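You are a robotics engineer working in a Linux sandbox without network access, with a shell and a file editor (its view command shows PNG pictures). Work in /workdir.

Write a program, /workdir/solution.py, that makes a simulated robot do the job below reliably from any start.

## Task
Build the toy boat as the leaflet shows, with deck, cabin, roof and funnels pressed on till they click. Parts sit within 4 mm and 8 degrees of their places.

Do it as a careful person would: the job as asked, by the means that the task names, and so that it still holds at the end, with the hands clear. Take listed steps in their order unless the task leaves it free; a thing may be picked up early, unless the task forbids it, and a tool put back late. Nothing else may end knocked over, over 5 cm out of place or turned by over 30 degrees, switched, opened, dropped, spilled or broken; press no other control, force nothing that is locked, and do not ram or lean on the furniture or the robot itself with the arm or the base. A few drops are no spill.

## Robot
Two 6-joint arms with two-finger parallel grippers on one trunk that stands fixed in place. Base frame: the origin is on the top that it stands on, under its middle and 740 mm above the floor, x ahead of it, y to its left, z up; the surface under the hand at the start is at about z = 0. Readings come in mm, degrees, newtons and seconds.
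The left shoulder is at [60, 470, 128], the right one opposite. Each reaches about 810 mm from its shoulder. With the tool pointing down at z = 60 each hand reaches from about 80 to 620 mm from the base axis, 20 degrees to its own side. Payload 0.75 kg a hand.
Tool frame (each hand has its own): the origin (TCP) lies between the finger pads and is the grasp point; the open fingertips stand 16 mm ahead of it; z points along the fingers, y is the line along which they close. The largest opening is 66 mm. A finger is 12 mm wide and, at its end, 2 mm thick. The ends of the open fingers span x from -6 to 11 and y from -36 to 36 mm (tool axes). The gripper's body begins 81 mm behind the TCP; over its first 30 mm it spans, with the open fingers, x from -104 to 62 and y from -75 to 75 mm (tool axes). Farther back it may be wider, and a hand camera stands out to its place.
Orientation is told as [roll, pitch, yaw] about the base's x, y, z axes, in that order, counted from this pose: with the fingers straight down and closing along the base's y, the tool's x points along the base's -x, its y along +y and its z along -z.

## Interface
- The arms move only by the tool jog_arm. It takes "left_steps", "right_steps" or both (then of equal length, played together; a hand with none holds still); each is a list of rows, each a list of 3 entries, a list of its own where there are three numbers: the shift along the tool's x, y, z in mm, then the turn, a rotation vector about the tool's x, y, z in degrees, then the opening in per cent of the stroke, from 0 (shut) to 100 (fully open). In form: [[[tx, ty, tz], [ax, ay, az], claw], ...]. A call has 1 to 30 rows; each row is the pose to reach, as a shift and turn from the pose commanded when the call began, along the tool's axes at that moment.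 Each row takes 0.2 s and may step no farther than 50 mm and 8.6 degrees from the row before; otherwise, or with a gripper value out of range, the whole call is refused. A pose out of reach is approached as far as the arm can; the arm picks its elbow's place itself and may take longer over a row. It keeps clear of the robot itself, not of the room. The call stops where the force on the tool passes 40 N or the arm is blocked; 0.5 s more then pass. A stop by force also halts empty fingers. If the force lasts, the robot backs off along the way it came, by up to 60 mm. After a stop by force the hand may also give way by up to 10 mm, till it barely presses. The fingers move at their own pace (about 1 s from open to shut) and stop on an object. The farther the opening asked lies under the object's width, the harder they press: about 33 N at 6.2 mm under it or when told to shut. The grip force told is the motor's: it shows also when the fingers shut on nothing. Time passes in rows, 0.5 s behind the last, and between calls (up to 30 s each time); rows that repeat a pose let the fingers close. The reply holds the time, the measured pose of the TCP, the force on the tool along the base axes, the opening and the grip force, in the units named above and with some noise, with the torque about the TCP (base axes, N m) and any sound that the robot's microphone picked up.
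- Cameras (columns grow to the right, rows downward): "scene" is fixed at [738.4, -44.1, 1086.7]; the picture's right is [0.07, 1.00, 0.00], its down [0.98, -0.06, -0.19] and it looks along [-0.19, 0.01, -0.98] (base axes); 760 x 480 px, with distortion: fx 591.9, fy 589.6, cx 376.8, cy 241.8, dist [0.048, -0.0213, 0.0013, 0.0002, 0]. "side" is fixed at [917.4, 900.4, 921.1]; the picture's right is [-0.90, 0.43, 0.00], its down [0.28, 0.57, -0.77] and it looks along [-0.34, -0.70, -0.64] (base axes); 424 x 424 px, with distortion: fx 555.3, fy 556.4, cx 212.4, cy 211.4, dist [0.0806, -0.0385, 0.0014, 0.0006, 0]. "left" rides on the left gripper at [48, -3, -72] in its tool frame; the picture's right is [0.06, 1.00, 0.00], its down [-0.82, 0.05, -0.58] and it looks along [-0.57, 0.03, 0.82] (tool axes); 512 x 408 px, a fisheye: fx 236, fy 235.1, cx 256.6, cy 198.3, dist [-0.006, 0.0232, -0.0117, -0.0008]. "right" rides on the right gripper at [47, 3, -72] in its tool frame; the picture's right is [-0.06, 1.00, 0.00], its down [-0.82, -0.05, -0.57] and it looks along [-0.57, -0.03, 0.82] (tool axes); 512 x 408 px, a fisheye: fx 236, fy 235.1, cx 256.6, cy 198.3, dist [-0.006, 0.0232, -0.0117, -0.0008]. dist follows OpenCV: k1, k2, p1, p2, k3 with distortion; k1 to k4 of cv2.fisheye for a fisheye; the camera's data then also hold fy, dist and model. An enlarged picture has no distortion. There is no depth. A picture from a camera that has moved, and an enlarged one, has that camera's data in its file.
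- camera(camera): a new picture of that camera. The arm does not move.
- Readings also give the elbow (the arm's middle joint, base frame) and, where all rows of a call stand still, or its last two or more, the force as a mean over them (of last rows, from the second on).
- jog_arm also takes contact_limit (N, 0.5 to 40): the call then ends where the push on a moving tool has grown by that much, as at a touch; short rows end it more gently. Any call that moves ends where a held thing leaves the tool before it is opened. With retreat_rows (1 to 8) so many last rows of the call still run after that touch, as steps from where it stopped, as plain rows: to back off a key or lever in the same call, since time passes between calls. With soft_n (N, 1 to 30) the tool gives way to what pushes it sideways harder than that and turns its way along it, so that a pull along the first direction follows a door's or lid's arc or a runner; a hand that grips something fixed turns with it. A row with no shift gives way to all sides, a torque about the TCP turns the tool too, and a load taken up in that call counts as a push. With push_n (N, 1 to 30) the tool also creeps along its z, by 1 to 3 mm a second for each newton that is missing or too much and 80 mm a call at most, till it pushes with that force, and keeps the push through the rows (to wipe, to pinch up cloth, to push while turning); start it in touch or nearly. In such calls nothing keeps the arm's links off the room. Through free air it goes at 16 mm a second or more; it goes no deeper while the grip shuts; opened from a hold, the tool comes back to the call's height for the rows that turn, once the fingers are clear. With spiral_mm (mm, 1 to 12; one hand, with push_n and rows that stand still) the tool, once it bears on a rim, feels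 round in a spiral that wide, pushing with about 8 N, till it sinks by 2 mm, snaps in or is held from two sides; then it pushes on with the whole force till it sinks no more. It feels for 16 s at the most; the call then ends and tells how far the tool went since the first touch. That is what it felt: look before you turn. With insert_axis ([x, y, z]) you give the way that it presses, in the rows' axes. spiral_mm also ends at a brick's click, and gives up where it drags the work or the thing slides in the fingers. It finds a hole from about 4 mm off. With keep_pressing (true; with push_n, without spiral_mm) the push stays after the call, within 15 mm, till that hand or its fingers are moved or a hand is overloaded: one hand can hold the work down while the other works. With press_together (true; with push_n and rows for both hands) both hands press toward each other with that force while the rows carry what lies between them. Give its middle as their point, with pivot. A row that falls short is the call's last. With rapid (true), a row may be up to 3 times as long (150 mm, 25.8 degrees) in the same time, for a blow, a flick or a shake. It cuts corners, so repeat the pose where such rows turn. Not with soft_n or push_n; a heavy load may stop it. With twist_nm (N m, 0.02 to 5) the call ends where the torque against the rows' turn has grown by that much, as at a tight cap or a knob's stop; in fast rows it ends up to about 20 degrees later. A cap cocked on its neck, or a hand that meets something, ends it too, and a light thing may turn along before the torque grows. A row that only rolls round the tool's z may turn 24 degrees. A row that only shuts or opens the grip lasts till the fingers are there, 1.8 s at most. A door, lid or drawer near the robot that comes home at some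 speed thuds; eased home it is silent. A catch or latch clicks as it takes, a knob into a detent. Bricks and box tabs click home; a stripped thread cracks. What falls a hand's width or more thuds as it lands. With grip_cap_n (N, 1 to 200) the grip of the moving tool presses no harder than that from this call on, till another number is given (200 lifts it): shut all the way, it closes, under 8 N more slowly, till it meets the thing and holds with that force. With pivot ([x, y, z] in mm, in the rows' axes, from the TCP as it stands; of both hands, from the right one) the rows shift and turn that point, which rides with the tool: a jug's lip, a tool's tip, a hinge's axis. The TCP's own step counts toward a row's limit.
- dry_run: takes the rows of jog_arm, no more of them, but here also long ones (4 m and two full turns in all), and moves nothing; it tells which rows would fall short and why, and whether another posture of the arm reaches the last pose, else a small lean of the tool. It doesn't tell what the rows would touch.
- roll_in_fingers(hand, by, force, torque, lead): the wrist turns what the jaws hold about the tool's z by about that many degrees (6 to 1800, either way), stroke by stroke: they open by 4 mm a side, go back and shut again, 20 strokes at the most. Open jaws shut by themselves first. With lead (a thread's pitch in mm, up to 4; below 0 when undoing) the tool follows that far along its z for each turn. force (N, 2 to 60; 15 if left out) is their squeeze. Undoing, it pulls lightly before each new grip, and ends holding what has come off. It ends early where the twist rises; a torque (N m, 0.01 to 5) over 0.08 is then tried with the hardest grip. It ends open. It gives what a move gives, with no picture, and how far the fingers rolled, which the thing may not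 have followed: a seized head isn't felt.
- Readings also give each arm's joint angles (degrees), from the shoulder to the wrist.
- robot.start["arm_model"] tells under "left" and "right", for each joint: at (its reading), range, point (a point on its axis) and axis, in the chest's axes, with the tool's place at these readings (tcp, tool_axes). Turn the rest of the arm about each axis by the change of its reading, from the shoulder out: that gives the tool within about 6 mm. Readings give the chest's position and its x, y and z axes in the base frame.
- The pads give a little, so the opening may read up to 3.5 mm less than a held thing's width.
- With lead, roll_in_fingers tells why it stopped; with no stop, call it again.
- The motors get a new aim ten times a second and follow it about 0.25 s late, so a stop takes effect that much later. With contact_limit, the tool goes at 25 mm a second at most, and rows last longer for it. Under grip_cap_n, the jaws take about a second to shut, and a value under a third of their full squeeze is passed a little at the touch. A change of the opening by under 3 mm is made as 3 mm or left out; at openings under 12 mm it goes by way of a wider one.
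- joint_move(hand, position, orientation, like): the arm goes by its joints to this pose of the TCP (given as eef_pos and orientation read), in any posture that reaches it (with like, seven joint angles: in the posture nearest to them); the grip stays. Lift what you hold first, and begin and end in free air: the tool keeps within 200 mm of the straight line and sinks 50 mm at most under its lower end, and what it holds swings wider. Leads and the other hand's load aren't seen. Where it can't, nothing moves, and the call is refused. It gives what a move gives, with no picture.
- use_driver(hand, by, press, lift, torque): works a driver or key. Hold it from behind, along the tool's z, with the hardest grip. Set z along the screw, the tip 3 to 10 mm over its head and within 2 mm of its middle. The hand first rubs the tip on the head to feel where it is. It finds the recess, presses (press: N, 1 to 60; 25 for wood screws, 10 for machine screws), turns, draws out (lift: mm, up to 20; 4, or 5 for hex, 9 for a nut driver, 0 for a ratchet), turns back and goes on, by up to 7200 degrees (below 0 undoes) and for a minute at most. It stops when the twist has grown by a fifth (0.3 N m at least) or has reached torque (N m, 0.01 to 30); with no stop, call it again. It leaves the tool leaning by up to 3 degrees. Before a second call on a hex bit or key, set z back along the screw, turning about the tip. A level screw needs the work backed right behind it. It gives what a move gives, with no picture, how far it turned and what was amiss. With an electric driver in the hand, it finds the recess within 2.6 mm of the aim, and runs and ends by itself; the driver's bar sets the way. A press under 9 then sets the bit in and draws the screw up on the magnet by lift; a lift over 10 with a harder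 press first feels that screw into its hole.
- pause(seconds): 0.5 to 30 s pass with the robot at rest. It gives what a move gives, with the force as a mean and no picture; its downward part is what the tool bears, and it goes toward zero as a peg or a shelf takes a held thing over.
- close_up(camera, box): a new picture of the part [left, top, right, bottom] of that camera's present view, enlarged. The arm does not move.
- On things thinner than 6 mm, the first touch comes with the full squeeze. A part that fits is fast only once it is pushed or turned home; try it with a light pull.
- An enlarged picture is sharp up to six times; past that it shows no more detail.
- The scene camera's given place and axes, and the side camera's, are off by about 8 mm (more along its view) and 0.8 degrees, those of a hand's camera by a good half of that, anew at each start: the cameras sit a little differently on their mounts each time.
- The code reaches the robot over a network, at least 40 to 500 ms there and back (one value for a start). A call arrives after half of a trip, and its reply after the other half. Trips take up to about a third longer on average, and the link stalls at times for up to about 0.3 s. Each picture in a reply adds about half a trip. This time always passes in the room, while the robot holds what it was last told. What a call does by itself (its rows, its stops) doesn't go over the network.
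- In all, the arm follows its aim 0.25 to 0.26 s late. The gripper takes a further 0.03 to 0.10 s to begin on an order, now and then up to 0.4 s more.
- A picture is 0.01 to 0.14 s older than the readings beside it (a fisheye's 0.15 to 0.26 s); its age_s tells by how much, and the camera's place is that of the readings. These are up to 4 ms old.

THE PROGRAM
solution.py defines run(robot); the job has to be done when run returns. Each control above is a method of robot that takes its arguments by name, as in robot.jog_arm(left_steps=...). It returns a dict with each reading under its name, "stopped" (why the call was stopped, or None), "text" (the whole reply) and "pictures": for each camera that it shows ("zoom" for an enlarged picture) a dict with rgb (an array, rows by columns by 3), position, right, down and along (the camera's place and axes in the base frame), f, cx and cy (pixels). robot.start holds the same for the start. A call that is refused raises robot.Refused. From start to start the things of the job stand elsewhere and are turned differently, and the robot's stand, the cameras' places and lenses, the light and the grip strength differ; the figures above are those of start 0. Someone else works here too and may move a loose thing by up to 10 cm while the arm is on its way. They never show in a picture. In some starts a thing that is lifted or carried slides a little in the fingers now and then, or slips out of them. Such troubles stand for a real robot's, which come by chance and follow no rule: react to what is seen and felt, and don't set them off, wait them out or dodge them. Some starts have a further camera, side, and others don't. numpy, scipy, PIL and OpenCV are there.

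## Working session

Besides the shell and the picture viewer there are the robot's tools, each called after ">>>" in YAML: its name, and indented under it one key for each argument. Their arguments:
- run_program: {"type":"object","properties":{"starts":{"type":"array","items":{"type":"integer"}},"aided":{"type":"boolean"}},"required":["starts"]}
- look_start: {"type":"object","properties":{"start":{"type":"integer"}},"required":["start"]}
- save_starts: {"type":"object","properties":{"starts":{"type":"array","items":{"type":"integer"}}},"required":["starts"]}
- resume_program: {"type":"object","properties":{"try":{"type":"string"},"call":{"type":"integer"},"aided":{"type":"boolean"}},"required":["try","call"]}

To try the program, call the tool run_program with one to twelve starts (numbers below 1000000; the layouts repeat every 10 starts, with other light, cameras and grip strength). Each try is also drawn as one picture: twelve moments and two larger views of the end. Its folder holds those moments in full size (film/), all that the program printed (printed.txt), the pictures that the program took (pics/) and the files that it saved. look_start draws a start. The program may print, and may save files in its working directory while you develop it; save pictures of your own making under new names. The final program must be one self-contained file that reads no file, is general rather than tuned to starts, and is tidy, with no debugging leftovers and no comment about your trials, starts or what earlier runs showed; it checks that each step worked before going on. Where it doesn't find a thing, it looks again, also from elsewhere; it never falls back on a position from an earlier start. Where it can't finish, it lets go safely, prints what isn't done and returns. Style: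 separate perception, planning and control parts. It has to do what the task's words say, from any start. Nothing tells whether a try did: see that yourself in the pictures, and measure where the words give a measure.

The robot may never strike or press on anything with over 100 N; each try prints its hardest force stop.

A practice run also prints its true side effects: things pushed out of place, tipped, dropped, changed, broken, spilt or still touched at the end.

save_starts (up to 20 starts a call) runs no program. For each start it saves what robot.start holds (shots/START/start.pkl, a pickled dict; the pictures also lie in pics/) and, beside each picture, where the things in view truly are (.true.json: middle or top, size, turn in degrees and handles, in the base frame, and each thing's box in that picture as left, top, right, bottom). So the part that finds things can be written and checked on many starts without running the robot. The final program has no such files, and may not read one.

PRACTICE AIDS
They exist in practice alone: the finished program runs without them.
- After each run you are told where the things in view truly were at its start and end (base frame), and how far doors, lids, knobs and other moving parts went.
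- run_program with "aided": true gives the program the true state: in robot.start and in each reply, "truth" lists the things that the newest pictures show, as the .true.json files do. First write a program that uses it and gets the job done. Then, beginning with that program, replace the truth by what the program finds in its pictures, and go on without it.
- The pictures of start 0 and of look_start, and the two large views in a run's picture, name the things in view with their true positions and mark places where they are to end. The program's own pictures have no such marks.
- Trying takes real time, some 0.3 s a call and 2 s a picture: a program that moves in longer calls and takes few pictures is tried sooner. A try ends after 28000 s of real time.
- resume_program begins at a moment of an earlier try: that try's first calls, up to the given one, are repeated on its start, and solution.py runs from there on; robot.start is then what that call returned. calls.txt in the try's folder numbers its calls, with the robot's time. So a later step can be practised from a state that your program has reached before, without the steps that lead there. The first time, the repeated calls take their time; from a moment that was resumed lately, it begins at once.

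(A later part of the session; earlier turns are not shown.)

```bash
cd /workdir && wc -l src/* dev/*.py && cat src/10_geometry.py src/20_shape.py
```

```text
   87 src/10_geometry.py
  228 src/20_shape.py
  126 src/30_models.tpl
  245 src/40_fit.py
  144 src/50_world.py
  131 src/70_arm.py
  132 src/params.json
   17 dev/an1.py
   20 dev/an2.py
   24 dev/an3.py
   25 dev/an4.py
   18 dev/armerr.py
   26 dev/armerr2.py
   20 dev/col1.py
   19 dev/core.py
   18 dev/draw.py
   24 dev/e1.py
   10 dev/e2.py
   35 dev/e3.py
   28 dev/e4.py
   24 dev/e5.py
   22 dev/e6.py
   68 dev/exp_base.py
   26 dev/fit1.py
   30 dev/kin.py
    6 dev/mk.py
   11 dev/mont.py
   19 dev/plot.py
   26 dev/rect.py
    4 dev/shrink.py
   25 dev/t_fing.py
   33 dev/t_part.py
   62 dev/tune.py
   11 dev/v1.py
 1744 total
"""Build the toy boat of the leaflet with two arms and their hand cameras.

Lengths are in mm.  A pose is a 4 x 4 matrix; a twist is a small motion (shift, turn in
radians) along a pose's own axes.
"""
import cv2
import numpy as np
from scipy.spatial.transform import Rotation

# ======================================================================================
# Geometry
# ======================================================================================

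DEG = np.pi / 180
EX, EY, UP = np.eye(3)
FINGERS_DOWN = np.diag([-1.0, 1.0, -1.0])


def unit(v):
    v = np.asarray(v, float)
    return v / np.maximum(np.linalg.norm(v, axis=-1, keepdims=True), 1e-12)


def turn(vector):
    return cv2.Rodrigues(np.asarray(vector, float).reshape(3, 1))[0]


def turn_vector(matrix):
    return Rotation.from_matrix(matrix).as_rotvec()


def pose(rotation=np.eye(3), place=(0, 0, 0)):
    result = np.eye(4)
    result[:3, :3], result[:3, 3] = rotation, place
    return result


def shift(x, y, z):
    return pose(place=(x, y, z))


def upright(place, heading):
    return pose(turn(UP * heading), place)


def heading_of(frame):
    return np.arctan2(frame[1, 0] - frame[0, 1], frame[0, 0] + frame[1, 1])


def lean_of(frame):
    return np.arccos(np.clip(frame[2, 2], -1, 1))


def wrapped(angle, period=2 * np.pi):
    return (angle + period / 2) % period - period / 2


def inverse(frame):
    return pose(frame[:3, :3].T, -frame[:3, :3].T @ frame[:3, 3])


def carry(frame, points):
    return np.asarray(points, float) @ frame[:3, :3].T + frame[:3, 3]


def twisted(frame, twist):
    return frame @ pose(turn(twist[3:]), twist[:3])


def twist_between(first, second):
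    step = inverse(first) @ second
    return np.r_[step[:3, 3], turn_vector(step[:3, :3])]


def twist_map(frame):
    """The matrix that tells a twist of `frame` along the axes of its parent."""
    rotation = frame[:3, :3]
    result = np.zeros((6, 6))
    result[:3, :3] = result[3:, 3:] = rotation
    result[:3, 3:] = np.cross(frame[:3, 3], rotation.T).T
    return result


def spread(shifts, turns_deg):
    """The covariance of a twist from its standard deviations."""
    return np.diag(np.r_[np.ones(3) * shifts, np.ones(3) * turns_deg * DEG] ** 2)


# ======================================================================================
# Perception: shapes and their outlines
# ======================================================================================

class Shape:
    """A rigid thing: sampled curves that may show as edges, and a skin that hides things.

    A curve sample is a ball of some radius on a core line, with the normals of the two faces
    that meet there.  That covers sharp edges, rounded edges, cylinders and cones alike.
    """

    def __init__(self, step=1.0):
        self.step = step
        self.curves = np.zeros((0, 18))
        self.skin = np.zeros((0, 3, 3))
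        self.skin_paint = np.zeros(0, int)

    def add(self, other, frame=np.eye(4)):
        curves = other.curves.copy()
        curves[:, :3] = carry(frame, curves[:, :3])
        for k in (3, 6, 9):
            curves[:, k:k + 3] = curves[:, k:k + 3] @ frame[:3, :3].T
        self.curves = np.vstack([self.curves, curves])
        self.skin = np.concatenate([self.skin, carry(frame, other.skin)])
        self.skin_paint = np.r_[self.skin_paint, other.skin_paint]
        return self

    def curve(self, core, along, first, second, step, paint, radius=0.0, slope=0.0, kind="ridge",
              crease=1.0):
        """kind: a "ridge" can be a silhouette, a "seam" never is, a "tube" always is."""
        rows = np.zeros((len(core), 18))
        rows[:, :3], rows[:, 3:6], rows[:, 6:9], rows[:, 9:12] = core, along, first, second
        cosine = (rows[:, 6:9] * rows[:, 9:12]).sum(1)
        width = {"ridge": np.sqrt(np.clip((1 + cosine) / 2, 0, 1)), "seam": 2, "tube": -2}[kind]
        for k, value in enumerate((radius, slope, width, crease * (kind != "tube"), step, paint)):
            rows[:, 12 + k] = value
        self.curves = np.vstack([self.curves, rows])

    def fractions(self, length, least=1):
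        count = max(least, int(length / self.step + 0.37))
        return (np.arange(count)[:, None] + 0.5) / count, length / count

    def line(self, start, end, first, second, paint, **style):
        start, end = np.asarray(start, float), np.asarray(end, float)
        share, step = self.fractions(np.linalg.norm(end - start))
        self.curve(start + share * (end - start), unit(end - start), first, second, step, paint, **style)

    def cover(self, rings, paint, capped=True):
        """Skin between rings that run anticlockwise and rise on the outside."""
        rings = np.asarray(rings, float)
        if capped:
            rings = np.concatenate([np.broadcast_to(rings[0].mean(0), rings[:1].shape), rings,
                                    np.broadcast_to(rings[-1].mean(0), rings[:1].shape)])
        following = np.roll(rings, -1, axis=1)
        skin = np.concatenate([np.stack([rings[:-1], following[:-1], following[1:]], 2),
                               np.stack([rings[:-1], following[1:], rings[1:]], 2)]).reshape(-1, 3, 3)
        skin = skin[np.linalg.norm(np.cross(skin[:, 1] - skin[:, 0], skin[:, 2] - skin[:, 0]), axis=1) > 1e-3]
        self.skin = np.concatenate([self.skin, skin])
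        self.skin_paint = np.r_[self.skin_paint, np.full(len(skin), paint)]

    def loft(self, rings, paint, levels=None, uprights=True):
        """A flat-faced body through polygons; `levels` names those whose edges are drawn."""
        rings = np.asarray(rings, float)
        following = np.roll(rings, -1, axis=1)
        sides = unit(np.cross(following[:-1] - rings[1:], following[1:] - rings[:-1]))
        lids = np.broadcast_to(UP, rings[:1].shape)
        faces = np.concatenate([-lids, sides, lids])

        def edge(start, end, first, second):
            bend = np.cross(first, second) @ unit(end - start)
            if abs(bend) > 0.05:
                self.line(start, end, first, second, paint, kind="ridge" if bend > 0 else "seam",
                          crease=float(first @ second < 0.75))

        for level in range(len(rings)):
            for k in range(rings.shape[1]):
                if levels is None or level in levels:
                    edge(rings[level, k], following[level, k], faces[level + 1, k], faces[level, k])
                if uprights and level + 1 < len(rings) and rings[level + 1, k, 2] > rings[level, k, 2]:
                    edge(rings[level, k], rings[level + 1, k], sides[level, k - 1], sides[level, k])
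        self.cover(rings, paint)
        return self

    def block(self, low, high, radius, paint, foot=True, crease=0.5):
        """A box with rounded edges; without `foot` it grows out of a face under it."""
        low, high = np.array(low, float) + radius, np.array(high, float) - radius
        if not foot:
            low[2] -= radius
        for axis in range(3):
            others = [(axis + 1) % 3, (axis + 2) % 3]
            for signs in ((1, 1), (1, -1), (-1, 1), (-1, -1)):
                start, normals = low.copy(), np.eye(3)[others] * np.array(signs)[:, None]
                start[others] = np.where(np.array(signs) > 0, high[others], low[others])
                end = start.copy()
                end[axis] = high[axis]
                if foot or normals[:, 2].min() >= 0:
                    self.line(start, end, *normals, paint, radius=radius, crease=crease)
        corners = np.array([[high[0], low[1]], high[:2], [low[0], high[1]], low[:2]]).repeat(2, axis=0)
        outward = np.array([[0, -1], [1, 0], [1, 0], [0, 1], [0, 1], [-1, 0], [-1, 0], [0, -1]])
        self.cover([np.c_[corners + outward * grow, np.full(8, z)] for grow, z in
                    ((0, low[2] - radius * foot), (radius, low[2]), (radius, high[2]), (0, high[2] + radius))], paint)
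        return self

    def lathe(self, profile, paint, centre=(0, 0), crease=1.0, sides=12, capped=True):
        """A turned body from (radius, height, rounding) points, rising on the outside.

        A rounding of None draws no edge at that point.  `paint` may be a list, one entry a point.
        """
        points = np.array([p[:2] for p in profile], float)
        paints = np.broadcast_to(paint, len(points))
        ways = np.vstack([[1, 0], unit(np.diff(points, axis=0)), [-1, 0]])
        normals = np.c_[ways[:, 1], -ways[:, 0]]
        middle = np.r_[centre, 0.0]
        rims = []
        for k, (point, rounding) in enumerate(zip(points, (p[2] for p in profile))):
            first, second = normals[k], normals[k + 1]
            convex = first[0] * second[1] - first[1] * second[0] > 1e-6
            radius = (rounding or 0) * convex
            core = point - radius * (first + second) / max(1 + first @ second, 1e-6)
            rims.append([core + radius * n for n in (first, unit(first + second), second)][:3 if radius else 1])
            if rounding is None:
                continue
            share, step = self.fractions(2 * np.pi * point[0], 12)
            out = np.c_[np.cos(2 * np.pi * share), np.sin(2 * np.pi * share), 0 * share]
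            self.curve(middle + out * core[0] + UP * core[1], np.cross(UP, out), out * first[0] + UP * first[1],
                       out * second[0] + UP * second[1], step, paints[k], radius=radius,
                       kind="ridge" if convex else "seam",
                       crease=crease * (radius < 1.6) * (1.0 if first @ second < 0.9 or not convex else 0.0))
        for k in range(len(points) - 1):
            start, end, normal = rims[k][-1], rims[k + 1][0], normals[k + 1]
            if normal[0] > 0.7 and end[1] - start[1] > 0.5 and (profile[k][2], profile[k + 1][2]) != (None, None):
                share, step = self.fractions(end[1] - start[1])
                wall = start + share * (end - start)
                radius = wall[:, 0] / normal[0]
                self.curve(middle + UP * (wall[:, 1] - radius * normal[1])[:, None], UP, EX, EX, step, paints[k],
                           radius=radius, slope=normal[1], kind="tube")
        angles = np.arange(sides) * 2 * np.pi / sides
        count = len(self.skin)
        self.cover([middle + np.c_[r * np.cos(angles), r * np.sin(angles), np.full(sides, z)]
                    for rim in rims for r, z in rim], paints[0], capped)
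        nearest = np.searchsorted(np.maximum.accumulate(points[:, 1]), self.skin[count:, :, 2].mean(1), "right") - 1
        self.skin_paint[count:] = paints[np.clip(nearest, 0, len(points) - 1)]
        return self

    def drop(self, where):
        """Leave out the curve samples whose core points `where` picks."""
        self.curves = self.curves[~where(self.curves[:, :3])]
        return self

    def corners(self):
        points = self.skin.reshape(-1, 3)
        low, high = points.min(0), points.max(0)
        return np.array([[x, y, z] for x in (low[0], high[0]) for y in (low[1], high[1]) for z in (low[2], high[2])])


def first_hits(rays, skin):
    """For rays from the origin: the multiple of each at which it meets the skin, and the face."""
    normals = np.cross(skin[:, 1] - skin[:, 0], skin[:, 2] - skin[:, 0])
    offsets = (normals * skin[:, 0]).sum(1)
    facing = np.flatnonzero(offsets < 0)
    reach, face = np.full(len(rays), np.inf), np.zeros(len(rays), int)
    rays32 = rays.astype(np.float32)
    inside = np.ones((len(rays), len(facing)), bool)
    for k in range(3):
        inside &= rays32 @ np.cross(skin[facing, k], skin[facing, k - 1]).astype(np.float32).T >= 0
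    ray, hit = np.nonzero(inside)
    hit = facing[hit]
    multiple = offsets[hit] / np.minimum((rays[ray] * normals[hit]).sum(1), -1e-9)
    order = np.argsort(-multiple)
    reach[ray[order]], face[ray[order]] = multiple[order], hit[order]
    return reach, face


class Outline:
    """The edges of a shape that a view shows, with the shape at a pose in the camera's frame."""

    def __init__(self, view, shape, frame, screens=None, gap=3.0):
        curves, eye = shape.curves, inverse(frame)[:3, 3]
        sight = curves[:, :3] - eye
        size = curves[:, 16] * view.focal[0] / np.linalg.norm(sight, axis=1)
        kept = np.flatnonzero(np.diff(np.floor(np.r_[0, np.cumsum(size / gap)])) > 0)
        curves, sight, size = curves[kept], sight[kept], np.maximum(size[kept], gap)
        core, along, first, second = (curves[:, k:k + 3] for k in (0, 3, 6, 9))
        radius, slope, width, crease = curves[:, 12:16].T
        ahead = (sight * along).sum(1)
        square = sight - along * ahead[:, None]
        towards, middle = unit(square), unit(first + second)
        across = np.cross(along, towards)
        tip = (-radius - slope * ahead) / np.maximum(np.linalg.norm(square, axis=1), 1e-9)
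        side = np.sqrt(np.clip(1 - slope ** 2 - tip ** 2, 0, 1))
        normal = [slope[:, None] * along + tip[:, None] * towards + sign * side[:, None] * across for sign in (1, -1)]
        valid = [(side > 0.05) & ((n * middle).sum(1) >= width) for n in normal]
        points = [core + radius[:, None] * n for n in normal + [middle]]
        facing = np.maximum((unit(sight) * first).sum(1), (unit(sight) * second).sum(1))
        valid.append((crease > 0) & (facing < -0.08))
        valid, count = np.concatenate(valid), len(curves)
        source = np.tile(np.arange(count), 3)[valid]
        self.source = kept[source]
        self.points, self.normals = np.vstack(points)[valid], np.vstack(normal + [across])[valid]
        self.along, self.paint = along[source], curves[source, 17].astype(int)
        self.rim = (np.arange(3 * count) < 2 * count)[valid]
        seen_length = np.linalg.norm(np.cross(unit(sight), along), axis=1)[source]
        self.weight = seen_length * size[source] / gap * np.where(self.rim, 1, crease[source])
        self.blur = np.where(self.rim, 0, 0.4 * radius[source])
        self.whole = self.weight.sum()
        self.keep(view.shows(carry(frame, self.points)) & (seen_length > 0.2))
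        skin, paints = carry(frame, shape.skin), shape.skin_paint
        if screens is not None:
            skin, paints = np.concatenate([skin, screens.skin]), np.r_[paints, screens.skin_paint]
        rays = carry(frame, self.points + 0.3 * self.normals * self.rim[:, None])
        self.keep((1 - first_hits(rays, skin)[0]) * np.linalg.norm(rays, axis=1) < 1.0)
        reach, face = first_hits(carry(frame, self.points + 1.5 * self.normals), skin)
        self.border = self.rim & (np.isinf(reach) | (paints[face] != self.paint))

    def keep(self, chosen):
        for name in ("source", "points", "normals", "along", "paint", "rim", "weight", "blur"):
            setattr(self, name, getattr(self, name)[chosen])

    def in_picture(self, view, frame):
        """Pixels, unit normals and tangents in the picture, and pixels a mm across the edge."""
        pixels, moved, ahead = (view.project(carry(frame, self.points + 0.1 * d))
                                for d in (0, self.normals, self.along))
        tangent = unit(ahead - pixels)
        normal = tangent[:, ::-1] * (1, -1)
        scale = 10 * ((moved - pixels) * normal).sum(1)
        return pixels, normal * np.sign(scale)[:, None], tangent, np.abs(scale)
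```

```bash
cd /workdir && cat src/30_models.tpl src/40_fit.py && cat src/params.json | head -c 3000
```

```text
# ======================================================================================
# Perception: the parts of the kit and the fingers
# ======================================================================================

BLUE, YELLOW, RED, ORANGE, GREEN, BLACK, WHITE, GREY, NAVY, PLAIN = range(10)


def boat_ring(half, z):
    half = np.array(half, float)
    ring = np.vstack([half * (1, -1), half[::-1]])
    return np.c_[ring, np.full(len(ring), z)]


def hull_shape():
    outer = [(-105, <h_y0=17.5>), (<h_x1=-97>, <h_y1=30>), (<h_x2=-80>, <h_y2=35>), (<h_x3=25>, <h_y2>), (<h_x4=55>, <h_y4=31>), (<h_x5=80>, <h_y5=21>), (<h_x6=97>, <h_y6=9.5>), (105, <h_y7=2>)]
    inner = [(<i_x0=-101>, <i_y0=16>), (<i_x1=-94>, <i_y1=26.5>), (<i_x2=-79.5>, <i_y2=31>), (<i_x3=25>, <i_y2>), (<i_x4=54>, <i_y4=27>), (<i_x5=78>, <i_y5=17.5>), (<i_x6=94>, <i_y6=6.5>), (<i_x7=99>, <i_y7=1>)]
    keel = np.array(outer) * (<k_sx=0.95>, <k_sy=0.82>)
    floor = np.array(inner) * (<f_sx=0.95>, <f_sy=0.78>)
    shape = Shape(1.5).loft([boat_ring(keel, 0), boat_ring(outer, <k_z=14>), boat_ring(outer, 40), boat_ring(inner, 40),
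                             boat_ring(inner, <k_z>), boat_ring(floor, FLOOR_Z)], BLUE, levels=(0, 1, 2, 3))
    shape.drop(lambda p: (np.abs(p[:, 0] - NOTCH_X) < 4.5) & (p[:, 2] > 30))
    for side in (1, -1):
        for way in (1, -1):
            x = NOTCH_X + way * <n_w=4>
            shape.line((x, side * <i_y2>, 40), (x, side * <h_y2>, 40), UP, -way * EX, BLUE)
            for y, out in ((<i_y2>, -side), (<h_y2>, side)):
                shape.line((x, side * y, <n_z=26>), (x, side * y, 40), out * EY, -way * EX, BLUE)
    for middle in POCKETS_X:
        for way in (1, -1):
            near, far, arm = (middle + way * d for d in (<b_in=15.7>, <b_out=18.2>, <b_arm=9>))
            for y0, y1, x0 in ((-<b_yo=11.2>, <b_yo>, near), (<b_yi=8.7>, <b_yo>, arm), (-<b_yo>, -<b_yi>, arm)):
                shape.block((min(x0, far), y0, FLOOR_Z), (max(x0, far), y1, <b_z=10>), 0, BLUE, foot=False)
    return shape


def deck_shape():
    edge = [(-<d_l=105>, <d_y0=17.5>), (<d_x1=-97>, <d_y1=30>), (<d_x2=-80>, <d_y2=35>), (<d_x3=25>, <d_y2>), (<d_x4=55>, <d_y4=31>), (<d_x5=80>, <d_y5=21>), (<d_x6=97>, <d_y6=9.5>), (<d_l>, <d_y7=2>)]
    top = np.array(edge) * (<d_sx=0.993>, <d_sy=0.98>)
    shape = Shape(1.5).loft([boat_ring(edge, <d_z0=4>), boat_ring(edge, <d_z1=7>), boat_ring(top, DECK_TOP)], YELLOW)
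    shape.curves[:, 15] = 0
    shape.step = 1.0
    shape.block((CABIN_X - <d_bx=28>, -<d_by=15>, DECK_TOP), (CABIN_X + <d_bx>, <d_by>, <d_bz=20>), <d_br=1>, YELLOW, foot=False)
    shape.lathe([(<p_r=4.7>, DECK_TOP, None), (<p_r>, <p_z=32>, 0), (<p_r2=3.5>, <p_top=35>, 0)], YELLOW, (POST_X, 0))
    shape.lathe([(<c_ro=12.2>, DECK_TOP, None), (<c_ro>, <c_z=16>, 0.4), (<c_ri=9.8>, <c_z>, 0.4), (<c_ri>, DECK_TOP, None)],
                YELLOW, (CUP_X, 0))
    shape.lathe([(<s_ro=7>, DECK_TOP, None), (<s_ro>, <s_z=24>, 0.4), (<s_ri=4.5>, <s_z>, 0.4), (<s_ri>, DECK_TOP, None)],
                YELLOW, (SOCKET_X, 0))
    return shape


def axle_shape():
    half = Shape().lathe([(<a_r=6>, 0, None), (<a_r>, <a_l=28>, 0.5), (<a_rod=3.3>, <a_l>, None), (<a_rod>, <w_0=38>, 0)], YELLOW)
    for low, high in ((<w_0>, <w_1=40>), (<w_2=51.5>, <w_3=53.5>)):
        half.lathe([(<w_ri=19.5>, low + 0.3, None), (<w_ri>, low, 0), (<w_ro=26>, low, 0), (<w_ro>, high, 0), (<w_ri>, high, 0),
                    (<w_ri>, high - 0.3, None)], RED, sides=16)
    half.lathe([(22, <w_1>, None), (22, <w_2>, None)], RED)
    return Shape().add(half, pose(turn(EY * np.pi / 2))).add(half, pose(turn(-EY * np.pi / 2)))


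def ballast_shape():
    """Its glossy sides mirror what is round it, so only the top counts as grey."""
    shape = Shape().block((-<g_x=15>, -<g_y=8>, 0), (<g_x>, <g_y>, 21), <g_r=0.8>, PLAIN, crease=0.5)
    shape.drop(lambda p: p[:, 2] > 19.9)
    return shape.block((-<g_tx=14.8>, -<g_ty=7.8>, <g_z0=20.4>), (<g_tx>, <g_ty>, <g_z=22>), 0.7, GREY, crease=0)


def cabin_shape():
    shape = Shape().block((-<e_x=33>, -<e_y=20>, 0), (<e_x>, <e_y>, CABIN_TOP), <e_r=2.5>, WHITE, crease=0.3)
    shape.block((-<r_x=17>, -<r_y=10>, CABIN_TOP), (<r_x>, <r_y>, <r_z=39>), <r_r=1>, WHITE, foot=False)
    porthole = Shape().lathe([(<o_r=5.3>, 0, None), (<o_r>, <o_h=0.5>, 0), (<o_ri=3.8>, <o_h>, 0), (<o_ri>, 0.1, None)], PLAIN, sides=6)
    for side in (1, -1):
        for x in (-<o_x=20>, 0, <o_x>):
            shape.add(porthole, pose(turn(-side * EX * np.pi / 2), (x, side * <e_y>, <o_z=20>)))
    return shape


def roof_shape():
    shape = Shape().block((-<t_x=38>, -<t_y=25>, 0), (<t_x>, <t_y>, ROOF_TOP), <t_r=2.5>, RED, crease=0.2)
    for x in (-PEG_X, PEG_X):
        shape.lathe([(<q_r=4.7>, ROOF_TOP, None), (<q_r>, <q_z=19>, 0), (<q_r2=3.5>, <q_top=22>, 0)], RED, (x, 0))
    return shape


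def funnel_shape():
    return Shape().lathe([(<u_r=10.2>, 0, 0.5), (<u_r>, <u_b0=20>, 0), (<u_r>, <u_b1=26.5>, 0), (<u_r>, <u_top=36>, 0.8),
                          (<u_ri=7.7>, <u_top>, 0.4), (<u_ri>, 30, None)], [PLAIN, YELLOW, BLACK, BLACK, BLACK, BLACK])


def buoy_shape(paint):
    return Shape().lathe([(<l_ri=6>, 5, None), (<l_ri>, 0, <l_fi=4.5>), (<l_ro=16>, 0, <l_fo=4.8>), (<l_ro>, <l_z=10>, <l_fo>), (<l_ri>, <l_z>, <l_fi>),
                          (<l_ri>, 5, None)], paint, capped=False)


def captain_shape():
    shape = Shape().lathe([(<m_r=9>, 0, 1), (<m_r>, <m_z=20>, 0), (<m_rs=6>, <m_zs=24.5>, 0)], [PLAIN, NAVY, NAVY])
    shape.add(Shape().lathe([(<m_r>, <m_z> - 0.5, 0), (<m_r> - 0.1, <m_z>, None)], NAVY, crease=0))
    shape.lathe([(<m_rh=7.4>, <m_zh=24>, <m_fh=4.5>), (<m_rh>, <m_zc=36.3>, None)], PLAIN)
    return shape.lathe([(<m_rc=8.3>, <m_zc>, 0.6), (<m_rc>, <m_top=41>, 0.6)], WHITE)


def mast_shape():
    shape = Shape().lathe([(<s_r=3.9>, 0, <s_f=1>), (<s_r>, <s_z0=48>, None)], GREEN)
    shape.lathe([(<s_rc=9.5>, <s_z0>, <s_fc=2>), (<s_rc>, <s_z1=63>, <s_fc>), (<s_r2=4>, <s_z1>, None), (<s_r2>, <s_z2=82>, 0)], GREEN)
    return shape.lathe([(<s_rk=6>, <s_z2>, <s_fk=2>), (<s_rk>, <s_top=93>, <s_fk>)], GREEN)


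def finger_shape(opening, margin=0.0):
    """Both fingers in the tool's frame; with a margin, as a screen that hides a little more."""
    sections = ((<F_n2=17.1>, <F_f2=-21.6>, <F_i2=5.3>, <F_o2=16>, -40), (<F_n=4.85>, <F_f=-4.85>, <F_i=0.3>, <F_o=1.8>, 16 + margin))
    if margin:
        sections = ((24, -30, 6, 32, -70), (23, -25, 5, 30, -48)) + sections
    shape = Shape()
    for side in (1, -1):
        rings = [[(x, side * (opening / 2 + y), z) for x, y in ((far - margin, inner - margin / 3), (near + margin, inner - margin / 3),
                                                                (near + margin, outer + margin), (far - margin, outer + margin))][::side]
                 for near, far, inner, outer, z in sections]
        shape.loft(rings, BLACK, levels=(len(sections) - 1,))
    shape.curves[:, 15] = 0
    return shape


FLOOR_Z, NOTCH_X, POCKETS_X = <FLOOR=4>, <NOTCH=-35>, (<POCK0=-68>, <POCK1=30>)
DECK_TOP, POST_X, CABIN_X, CUP_X, SOCKET_X = <DTOP=8>, <POST=-80>, <CABX=-20>, <CUP=42>, <SOCK=76>
CABIN_TOP, ROOF_TOP, PEG_X = <CTOP=34>, <RTOP=10>, <PEG=18.5>


# ======================================================================================
# Perception: finding a shape's pose in a picture
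# ======================================================================================

def ramp(value, low, high):
    return np.clip((value - low) / (high - low), 0, 1)


class View:
    """A picture with its camera's optics."""

    def __init__(self, picture, cast=(0.03, -0.13)):
        self.rgb = np.asarray(picture["rgb"])[..., :3].astype(np.float32)
        self.size = np.array(self.rgb.shape[1::-1])
        axes = np.array([picture["right"], picture["down"], picture["along"]], float).T
        self.told = pose(Rotation.from_matrix(axes).as_matrix(), picture["position"])
        self.focal = np.array([picture["f"], picture.get("fy") or picture["f"]], float)
        self.centre = np.array([picture["cx"], picture["cy"]], float)
        self.model = picture.get("model")
        self.dist = np.array(picture["dist"], float) if self.model else None
        self.cast = cast
        self.layers = {}

    def project(self, points):
        x, y, z = np.moveaxis(np.asarray(points), -1, 0)
        k = self.dist
        if self.model == "fisheye":
            radius = np.maximum(np.hypot(x, y), 1e-9)
            angle = np.arctan2(radius, z)
            a2 = angle * angle
            gain = angle * (1 + a2 * (k[0] + a2 * (k[1] + a2 * (k[2] + a2 * k[3])))) / radius
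            u, v = x * gain, y * gain
        else:
            u, v = x / np.maximum(z, 1e-3), y / np.maximum(z, 1e-3)
            if self.model:
                r2 = np.minimum(u * u + v * v, 2.0)
                gain = 1 + r2 * (k[0] + r2 * (k[1] + r2 * k[4]))
                u, v = (u * gain + 2 * k[2] * u * v + k[3] * (r2 + 2 * u * u),
                        v * gain + k[2] * (r2 + 2 * v * v) + 2 * k[3] * u * v)
        return np.stack([u, v], -1) * self.focal + self.centre

    def rays(self, pixels):
        """Unit directions in the camera's frame."""
        pixels = np.asarray(pixels, float)
        plane = (pixels - self.centre) / self.focal
        for _ in range(6):
            if self.model == "fisheye":
                angle = np.maximum(np.linalg.norm(plane, axis=-1, keepdims=True), 1e-9)
                rays = np.concatenate([plane * np.sin(angle) / angle, np.cos(angle)], -1)
            else:
                rays = unit(np.concatenate([plane, np.ones_like(plane[..., :1])], -1))
            plane = plane + (pixels - self.project(rays)) / self.focal
        return rays

    def shows(self, points, margin=4):
        pixels = self.project(points)
        return ((pixels > margin) & (pixels < self.size - 1 - margin)).all(-1) & (unit(points)[..., 2] > 0.5)

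    def layer(self, name, make):
        if name not in self.layers:
            self.layers[name] = make()
        return self.layers[name]

    def tones(self):
        """Brightness and two colour differences, scaled so that faint edges weigh alike."""
        def make():
            r, g, b = np.moveaxis(self.rgb, -1, 0)
            tones = np.dstack([(r + g + b) / 3, 1.2 * (r - g), 1.2 * ((r + g) / 2 - b)])
            return cv2.GaussianBlur(tones, (0, 0), 0.7)
        return self.layer("tones", make)

    def chroma(self):
        """Log brightness, and log red and blue over green as they differ from the table top's."""
        def make():
            r, g, b = np.moveaxis(np.log(cv2.GaussianBlur(self.rgb, (0, 0), 0.8) + 4), -1, 0)
            return np.maximum(np.maximum(r, g), b), r - g - self.cast[0], b - g - self.cast[1]
        return self.layer("chroma", make)

    def likeness(self, paint):
        """How much each pixel looks like that paint, 0 to 1."""
        def make():
            light, red, blue = self.chroma()
            dark = np.percentile(light[::4, ::4], 80) - light
            if paint == BLUE:
                return ramp(blue - red, 0.25, 0.6) * ramp(blue, 0.1, 0.25) * ramp(red, 0.0, -0.1)
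            if paint == YELLOW:
                return ramp(-blue, 0.22, 0.5) * ramp(red, -0.1, 0.0) * ramp(red, 0.55, 0.4)
            if paint == RED:
                return ramp(red, 0.25, 0.6) * ramp(blue / np.maximum(red, 0.1), -0.55, -0.35)
            if paint == ORANGE:
                return ramp(red, 0.25, 0.55) * ramp(blue / np.maximum(red, 0.1), -0.25, -0.5)
            if paint == GREEN:
                return ramp(-red, 0.12, 0.35) * ramp(blue, 0.05, -0.1)
            if paint == BLACK:
                return ramp(dark, 0.6, 1.2) * ramp(np.hypot(red, blue), 0.45, 0.3)
            if paint == NAVY:
                return ramp(dark, 0.3, 0.8) * ramp(blue, 0.15, 0.35) * ramp(red, -0.6, -0.4)
            if paint == WHITE:
                return ramp(blue, -0.07, 0.01) * ramp(np.hypot(red, blue), 0.3, 0.18) * ramp(dark, 0.9, 0.5)
            if paint == GREY:
                return ramp(blue, -0.04, 0.08) * ramp(np.hypot(red, blue), 0.42, 0.3) * ramp(dark, 1.4, 1.0)
            return np.zeros_like(light)
        return self.layer(paint, lambda: make().astype(np.float32))


def sample(image, pixels):
    pixels = np.asarray(pixels, np.float32)
    return cv2.remap(image, pixels[..., 0], pixels[..., 1], cv2.INTER_LINEAR, borderMode=cv2.BORDER_REPLICATE)


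class Sighting:
    """A fitted pose in the camera's frame, what the picture tells about it, and how well it fits."""

    def __init__(self, frame, information=np.zeros((6, 6)), match=0.0, colour=0.0, share=0.0):
        self.frame, self.information, self.match, self.colour, self.share = frame, information, match, colour, share


def edge_candidates(view, outline, frame, reach):
    """The likeliest picture edges across each outline point: offsets in pixels and strengths."""
    pixels, normal, tangent, scale = outline.in_picture(view, frame)
    steps = np.arange(-reach - 2, reach + 3)
    lines = pixels[:, None] + steps[:, None] * normal[:, None]
    tones = sum(sample(view.tones(), lines + k * tangent[:, None]) for k in (-3, -1.5, 0, 1.5, 3)) / 5
    slope = np.linalg.norm(tones[:, 2:] - tones[:, :-2], axis=2) / 2
    before, here, after = slope[:, :-2], slope[:, 1:-1], slope[:, 2:]
    offsets = steps[2:-2] + np.clip((after - before) / np.maximum(2 * (2 * here - before - after), 1e-6), -0.5, 0.5)
    faint = 0.8 + 0.012 * tones[:, 2:-2, 0]
    strength = (here >= before) * (here > after) * ramp(here / faint, 0.5, 1.5) * (here / (here + 4 * faint))
    colour = np.zeros(len(pixels))
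    for paint in set(outline.paint[outline.border]) - {PLAIN}:
        rows = outline.border & (outline.paint == paint)
        inner, outer = (sample(view.likeness(paint), lines[rows, 2:-2] + k * normal[rows, None]) for k in (-3, 3))
        trust = 0.5 if paint in (WHITE, GREY, BLACK, NAVY) else 0.85
        strength[rows] *= 1.5 * np.clip(1 - trust + trust * (inner - outer), 0.05, 1)
        colour[rows] = (inner - outer)[:, reach]
    best = np.argsort(-strength, axis=1)[:, :4]
    return np.take_along_axis(offsets, best, 1), np.take_along_axis(strength, best, 1), scale, colour


def refine(view, shape, frame, expected, doubt, screens=None, reaches=(7, 4, 3)):
    """Fit the outline to the picture's edges, held by an expected pose and its covariance."""
    belief = np.linalg.inv(doubt)
    for reach in reaches:
        outline = Outline(view, shape, frame, screens)
        if len(outline.points) < 12:
            return Sighting(frame)
        offsets, strength, scale, colour = edge_candidates(view, outline, frame, reach)
        slopes = np.c_[outline.normals, np.cross(outline.points, outline.normals)] * scale[:, None]
        softness = (outline.blur * scale) ** 2
        strayed, step = twist_between(expected, frame), np.zeros(6)
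        for width in np.geomspace(reach / 2, max(reach / 5, 0.8), 6):
            misses = offsets - (slopes @ step)[:, None]
            odds = strength * np.exp(-misses ** 2 / (2 * (width ** 2 + softness))[:, None])
            odds /= odds.sum(1, keepdims=True) + 0.06
            trust = outline.weight / (2 * width ** 2 + 4 * softness + (0.25 * scale) ** 2)
            information = slopes.T @ (slopes * (trust * odds.sum(1))[:, None])
            pull = slopes.T @ (trust * (odds * offsets).sum(1))
            step = np.linalg.solve(information + belief, pull - belief @ strayed)
        frame = twisted(frame, step)
    tinted = outline.weight * (outline.border & (outline.paint != PLAIN))
    sighting = Sighting(frame, information, np.average(odds.sum(1), weights=outline.weight + 1e-9),
                        np.average(colour, weights=tinted + 1e-9), outline.weight.sum() / outline.whole)
    sighting.detail = outline, slopes, trust * odds.sum(1), (odds * misses).sum(1) / (odds.sum(1) + 1e-9)
    return sighting


def evidence(view, paints, grain):
    """Coarse maps for the search, `grain` pixels a cell: edges by direction, and paints."""
    def shrunk(image):
        return cv2.resize(image, None, fx=1 / grain, fy=1 / grain, interpolation=cv2.INTER_AREA)

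    def edges():
        fine = max(1, grain // 2)
        tones = cv2.resize(view.tones(), None, fx=1 / fine, fy=1 / fine, interpolation=cv2.INTER_AREA)
        du, dv = cv2.Sobel(tones, -1, 1, 0) / 8, cv2.Sobel(tones, -1, 0, 1) / 8
        uu, uv, vv = (du * du).sum(2), (du * dv).sum(2), (dv * dv).sum(2)
        total = uu + vv + 1e-6
        strength = total / (total + (2 + 0.035 * tones[..., 0]) ** 2)
        maps = []
        for angle in np.arange(8) * np.pi / 8:
            c, s = np.cos(angle), np.sin(angle)
            aligned = strength * np.clip((c * c * uu + 2 * c * s * uv + s * s * vv) / total, 0, 1) ** 4
            aligned = cv2.dilate(aligned.astype(np.float32), np.ones((2 + (grain > 1),) * 2))
            maps.append(cv2.resize(aligned, shrunk(view.rgb[..., 0]).shape[::-1], interpolation=cv2.INTER_AREA))
        return np.array([cv2.GaussianBlur(m, (0, 0), 0.7) for m in maps])

    tints = {p: view.layer((p, grain), lambda: cv2.GaussianBlur(shrunk(view.likeness(p)), (0, 0), 0.7)) for p in paints}
    return view.layer(("edges", grain), edges), tints


def search(view, shape, expected, doubt, screens=None, keep=3):
    """The poses within the doubt whose outlines suit the picture best, from coarse to fine."""
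    outline = Outline(view, shape, expected, screens, gap=2.0)
    if len(outline.points) < 12:
        return []
    random = np.random.default_rng(len(outline.points))
    chosen = random.choice(len(outline.points), 140, p=outline.weight / outline.weight.sum())
    pixels, normal, _, scale = (values[chosen] for values in outline.in_picture(view, expected))
    points, normals = outline.points[chosen], outline.normals[chosen]
    paint = np.where(outline.border, outline.paint, PLAIN)[chosen]
    bins = np.round(np.arctan2(normal[:, 1], normal[:, 0]) * 8 / np.pi).astype(int) % 8
    root = np.linalg.cholesky(doubt)
    slopes = np.c_[normals, np.cross(points, normals)] * scale[:, None] @ root
    sways, modes = np.linalg.eigh(slopes.T @ slopes / len(points))
    sways, root = np.sqrt(np.maximum(sways, 1e-9)), root @ modes
    extent = np.sqrt(np.linalg.eigvalsh(np.cov(pixels.T))[0])

    def scores(draws, grain):
        edges, tints = evidence(view, set(paint) - {PLAIN}, grain)
        twists = draws @ root.T
        moved = points @ Rotation.from_rotvec(twists[:, 3:]).as_matrix().transpose(0, 2, 1) + twists[:, None, :3]
        cells = (view.project(carry(expected, moved)) + 0.5) / grain
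        limit = np.array(edges.shape[:0:-1]) - 1
        whole = np.clip(cells, 0, limit).astype(int)
        total = edges[bins, whole[..., 1], whole[..., 0]].sum(1)
        for tint, image in tints.items():
            rows = paint == tint
            inner, outer = (np.clip(cells[:, rows] + k * normal[rows], 0, limit).astype(int) for k in (-1.5, 1.5))
            total += 1.5 * (image[inner[..., 1], inner[..., 0]] - image[outer[..., 1], outer[..., 0]]).sum(1)
        return total / len(points) - 0.004 * (draws ** 2).sum(1)

    grain = int(2 ** np.clip(np.round(np.log2(min(sways[-1] / 2, extent / 3))), 1, 4))
    draws = 1.3 * random.standard_normal((2500, 6))
    while True:
        for _ in range(2):
            order = np.argsort(-scores(draws, grain))[:400]
            leaders = []
            while len(order) and len(leaders) < 12:
                leaders.append(draws[order[0]])
                order = order[np.linalg.norm((draws[order] - leaders[-1]) * sways, axis=1) > 1.2 * grain]
            stride = np.minimum(0.7 * grain / sways, 0.6)
            draws = np.vstack([leaders, np.repeat(leaders, 60, axis=0) + stride * random.standard_normal((60 * len(leaders), 6))])
        if grain <= 2:
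            return [twisted(expected, root @ leader) for leader in leaders[:keep]]
        grain //= 2


def locate(view, shape, expected, doubt, screens=None):
    """The best fit of the shape near an expected pose in the camera's frame."""
    starts = search(view, shape, expected, doubt, screens)
    sightings = [refine(view, shape, start, expected, doubt, screens, (6, 4)) for start in starts + [expected]]
    best = max(sightings, key=lambda s: s.match + 0.5 * s.colour)
    return refine(view, shape, best.frame, expected, doubt, screens, (4, 3))

{
"F_n2": 19.0027,
"F_f2": -22.6627,
"F_i2": 5.7162,
"F_o2": 25.8807,
"F_n": 7.7141,
"F_f": -2.1762,
"F_i": 0.0102,
"F_o": 1.7622,
"h_y0": 18.0,
"h_x1": -97.0,
"h_y1": 30.0,
"h_x2": -80.0,
"h_y2": 35.0,
"h_x3": 25.0,
"h_x4": 55.0,
"h_y4": 31.0,
"h_x5": 80.0,
"h_y5": 21.0,
"h_x6": 98.0,
"h_y6": 9.0,
"h_y7": 2.0,
"POCK0": -68.0,
"b_in": 16.0,
"b_out": 19.0,
"b_yo": 12.0,
"b_yi": 9.0,
"b_z": 12.0,
"i_x0": -100.2103,
"i_y0": 15.8829,
"i_x1": -92.9819,
"i_y1": 26.3885,
"i_x2": -77.2784,
"i_y2": 31.0,
"i_x3": 24.8691,
"i_x4": 53.6082,
"i_y4": 27.3276,
"i_x5": 76.7064,
"i_y5": 18.3887,
"i_x6": 93.1884,
"i_y6": 7.7534,
"i_x7": 99.3179,
"i_y7": 1.6233,
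"k_sx": 0.931,
"k_sy": 0.8474,
"f_sx": 0.95,
"f_sy": 0.78,
"k_z": 16.709,
"n_w": 4.0,
"n_z": 26.0,
"b_arm": 9.0,
"FLOOR": 6.0,
"NOTCH": -35.0,
"POCK1": 30.0,
"d_y0": 18.0,
"d_x6": 98.0,
"d_y6": 9.0,
"POST": -80.8218,
"CUP": 41.2701,
"SOCK": 75.3022,
"d_sx": 0.9982,
"d_sy": 0.9799,
"d_z0": 4.9401,
"d_z1": 6.9274,
"d_bx": 27.8156,
"d_by": 14.7543,
"d_bz": 21.1512,
"d_br": 0.3788,
"p_r": 4.8654,
"p_z": 30.7173,
"p_r2": 3.2694,
"c_ro": 11.8884,
"c_z": 16.4237,
"c_ri": 9.387,
"s_ro": 7.0637,
"s_z": 23.5768,
"s_ri": 4.1549,
"CABX": -19.8744,
"a_r": 6.0875,
"a_l": 25.884,
"a_rod": 2.9319,
"w_0": 37.6571,
"w_1": 39.7797,
"w_2": 51.4851,
"w_ri": 18.7515,
"w_ro": 25.4972,
"e_y": 19.9493,
"e_r": 2.7103,
"r_x": 16.6408,
"r_y": 9.2064,
"r_r": 2.6341,
"o_r": 5.4991,
"o_h": 0.8871,
"o_ri": 3.8748,
"o_x": 19.0294,
"o_z": 21.3277,
"CTOP": 34.2529,
"t_y": 24.9362,
"t_r": 4.1999,
"q_r": 4.8989,
"q_z": 18.1287,
"q_r2": 3.5419,
"RTOP": 10.5353,
"PEG": 19.9909,
"g_tx": 14.6288,
"g_ty": 7.5585,
"l_ri": 6.5649,
"l_fi": 4.1514,
"l_ro": 16.3296,
"l_fo": 4.06,
"s_r": 3.8124,
"s_z0": 48.7621,
"s_rc": 9.3098,
"s_fc": 1.678,
"s_z1": 63.0277,
"s_r2": 3.9811,
"s_z2": 85.1734,
"s_rk": 5.7993,
"s_fk": 0.1902,
"u_r": 10.4379,
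"u_b0": 20.2815,
"u_b1": 26.9547,
"u_ri": 7.8085,
"m_r": 8.8101,
"m_z": 19.9659,
"m_rs": 7.2459,
"m_zs": 26.9881,
"m_rh": 7.6614,
"m_zh": 22.9675,
"m_fh": 6.5518,
"m_zc": 36.2277,
"m_rc": 8.2845
}
```

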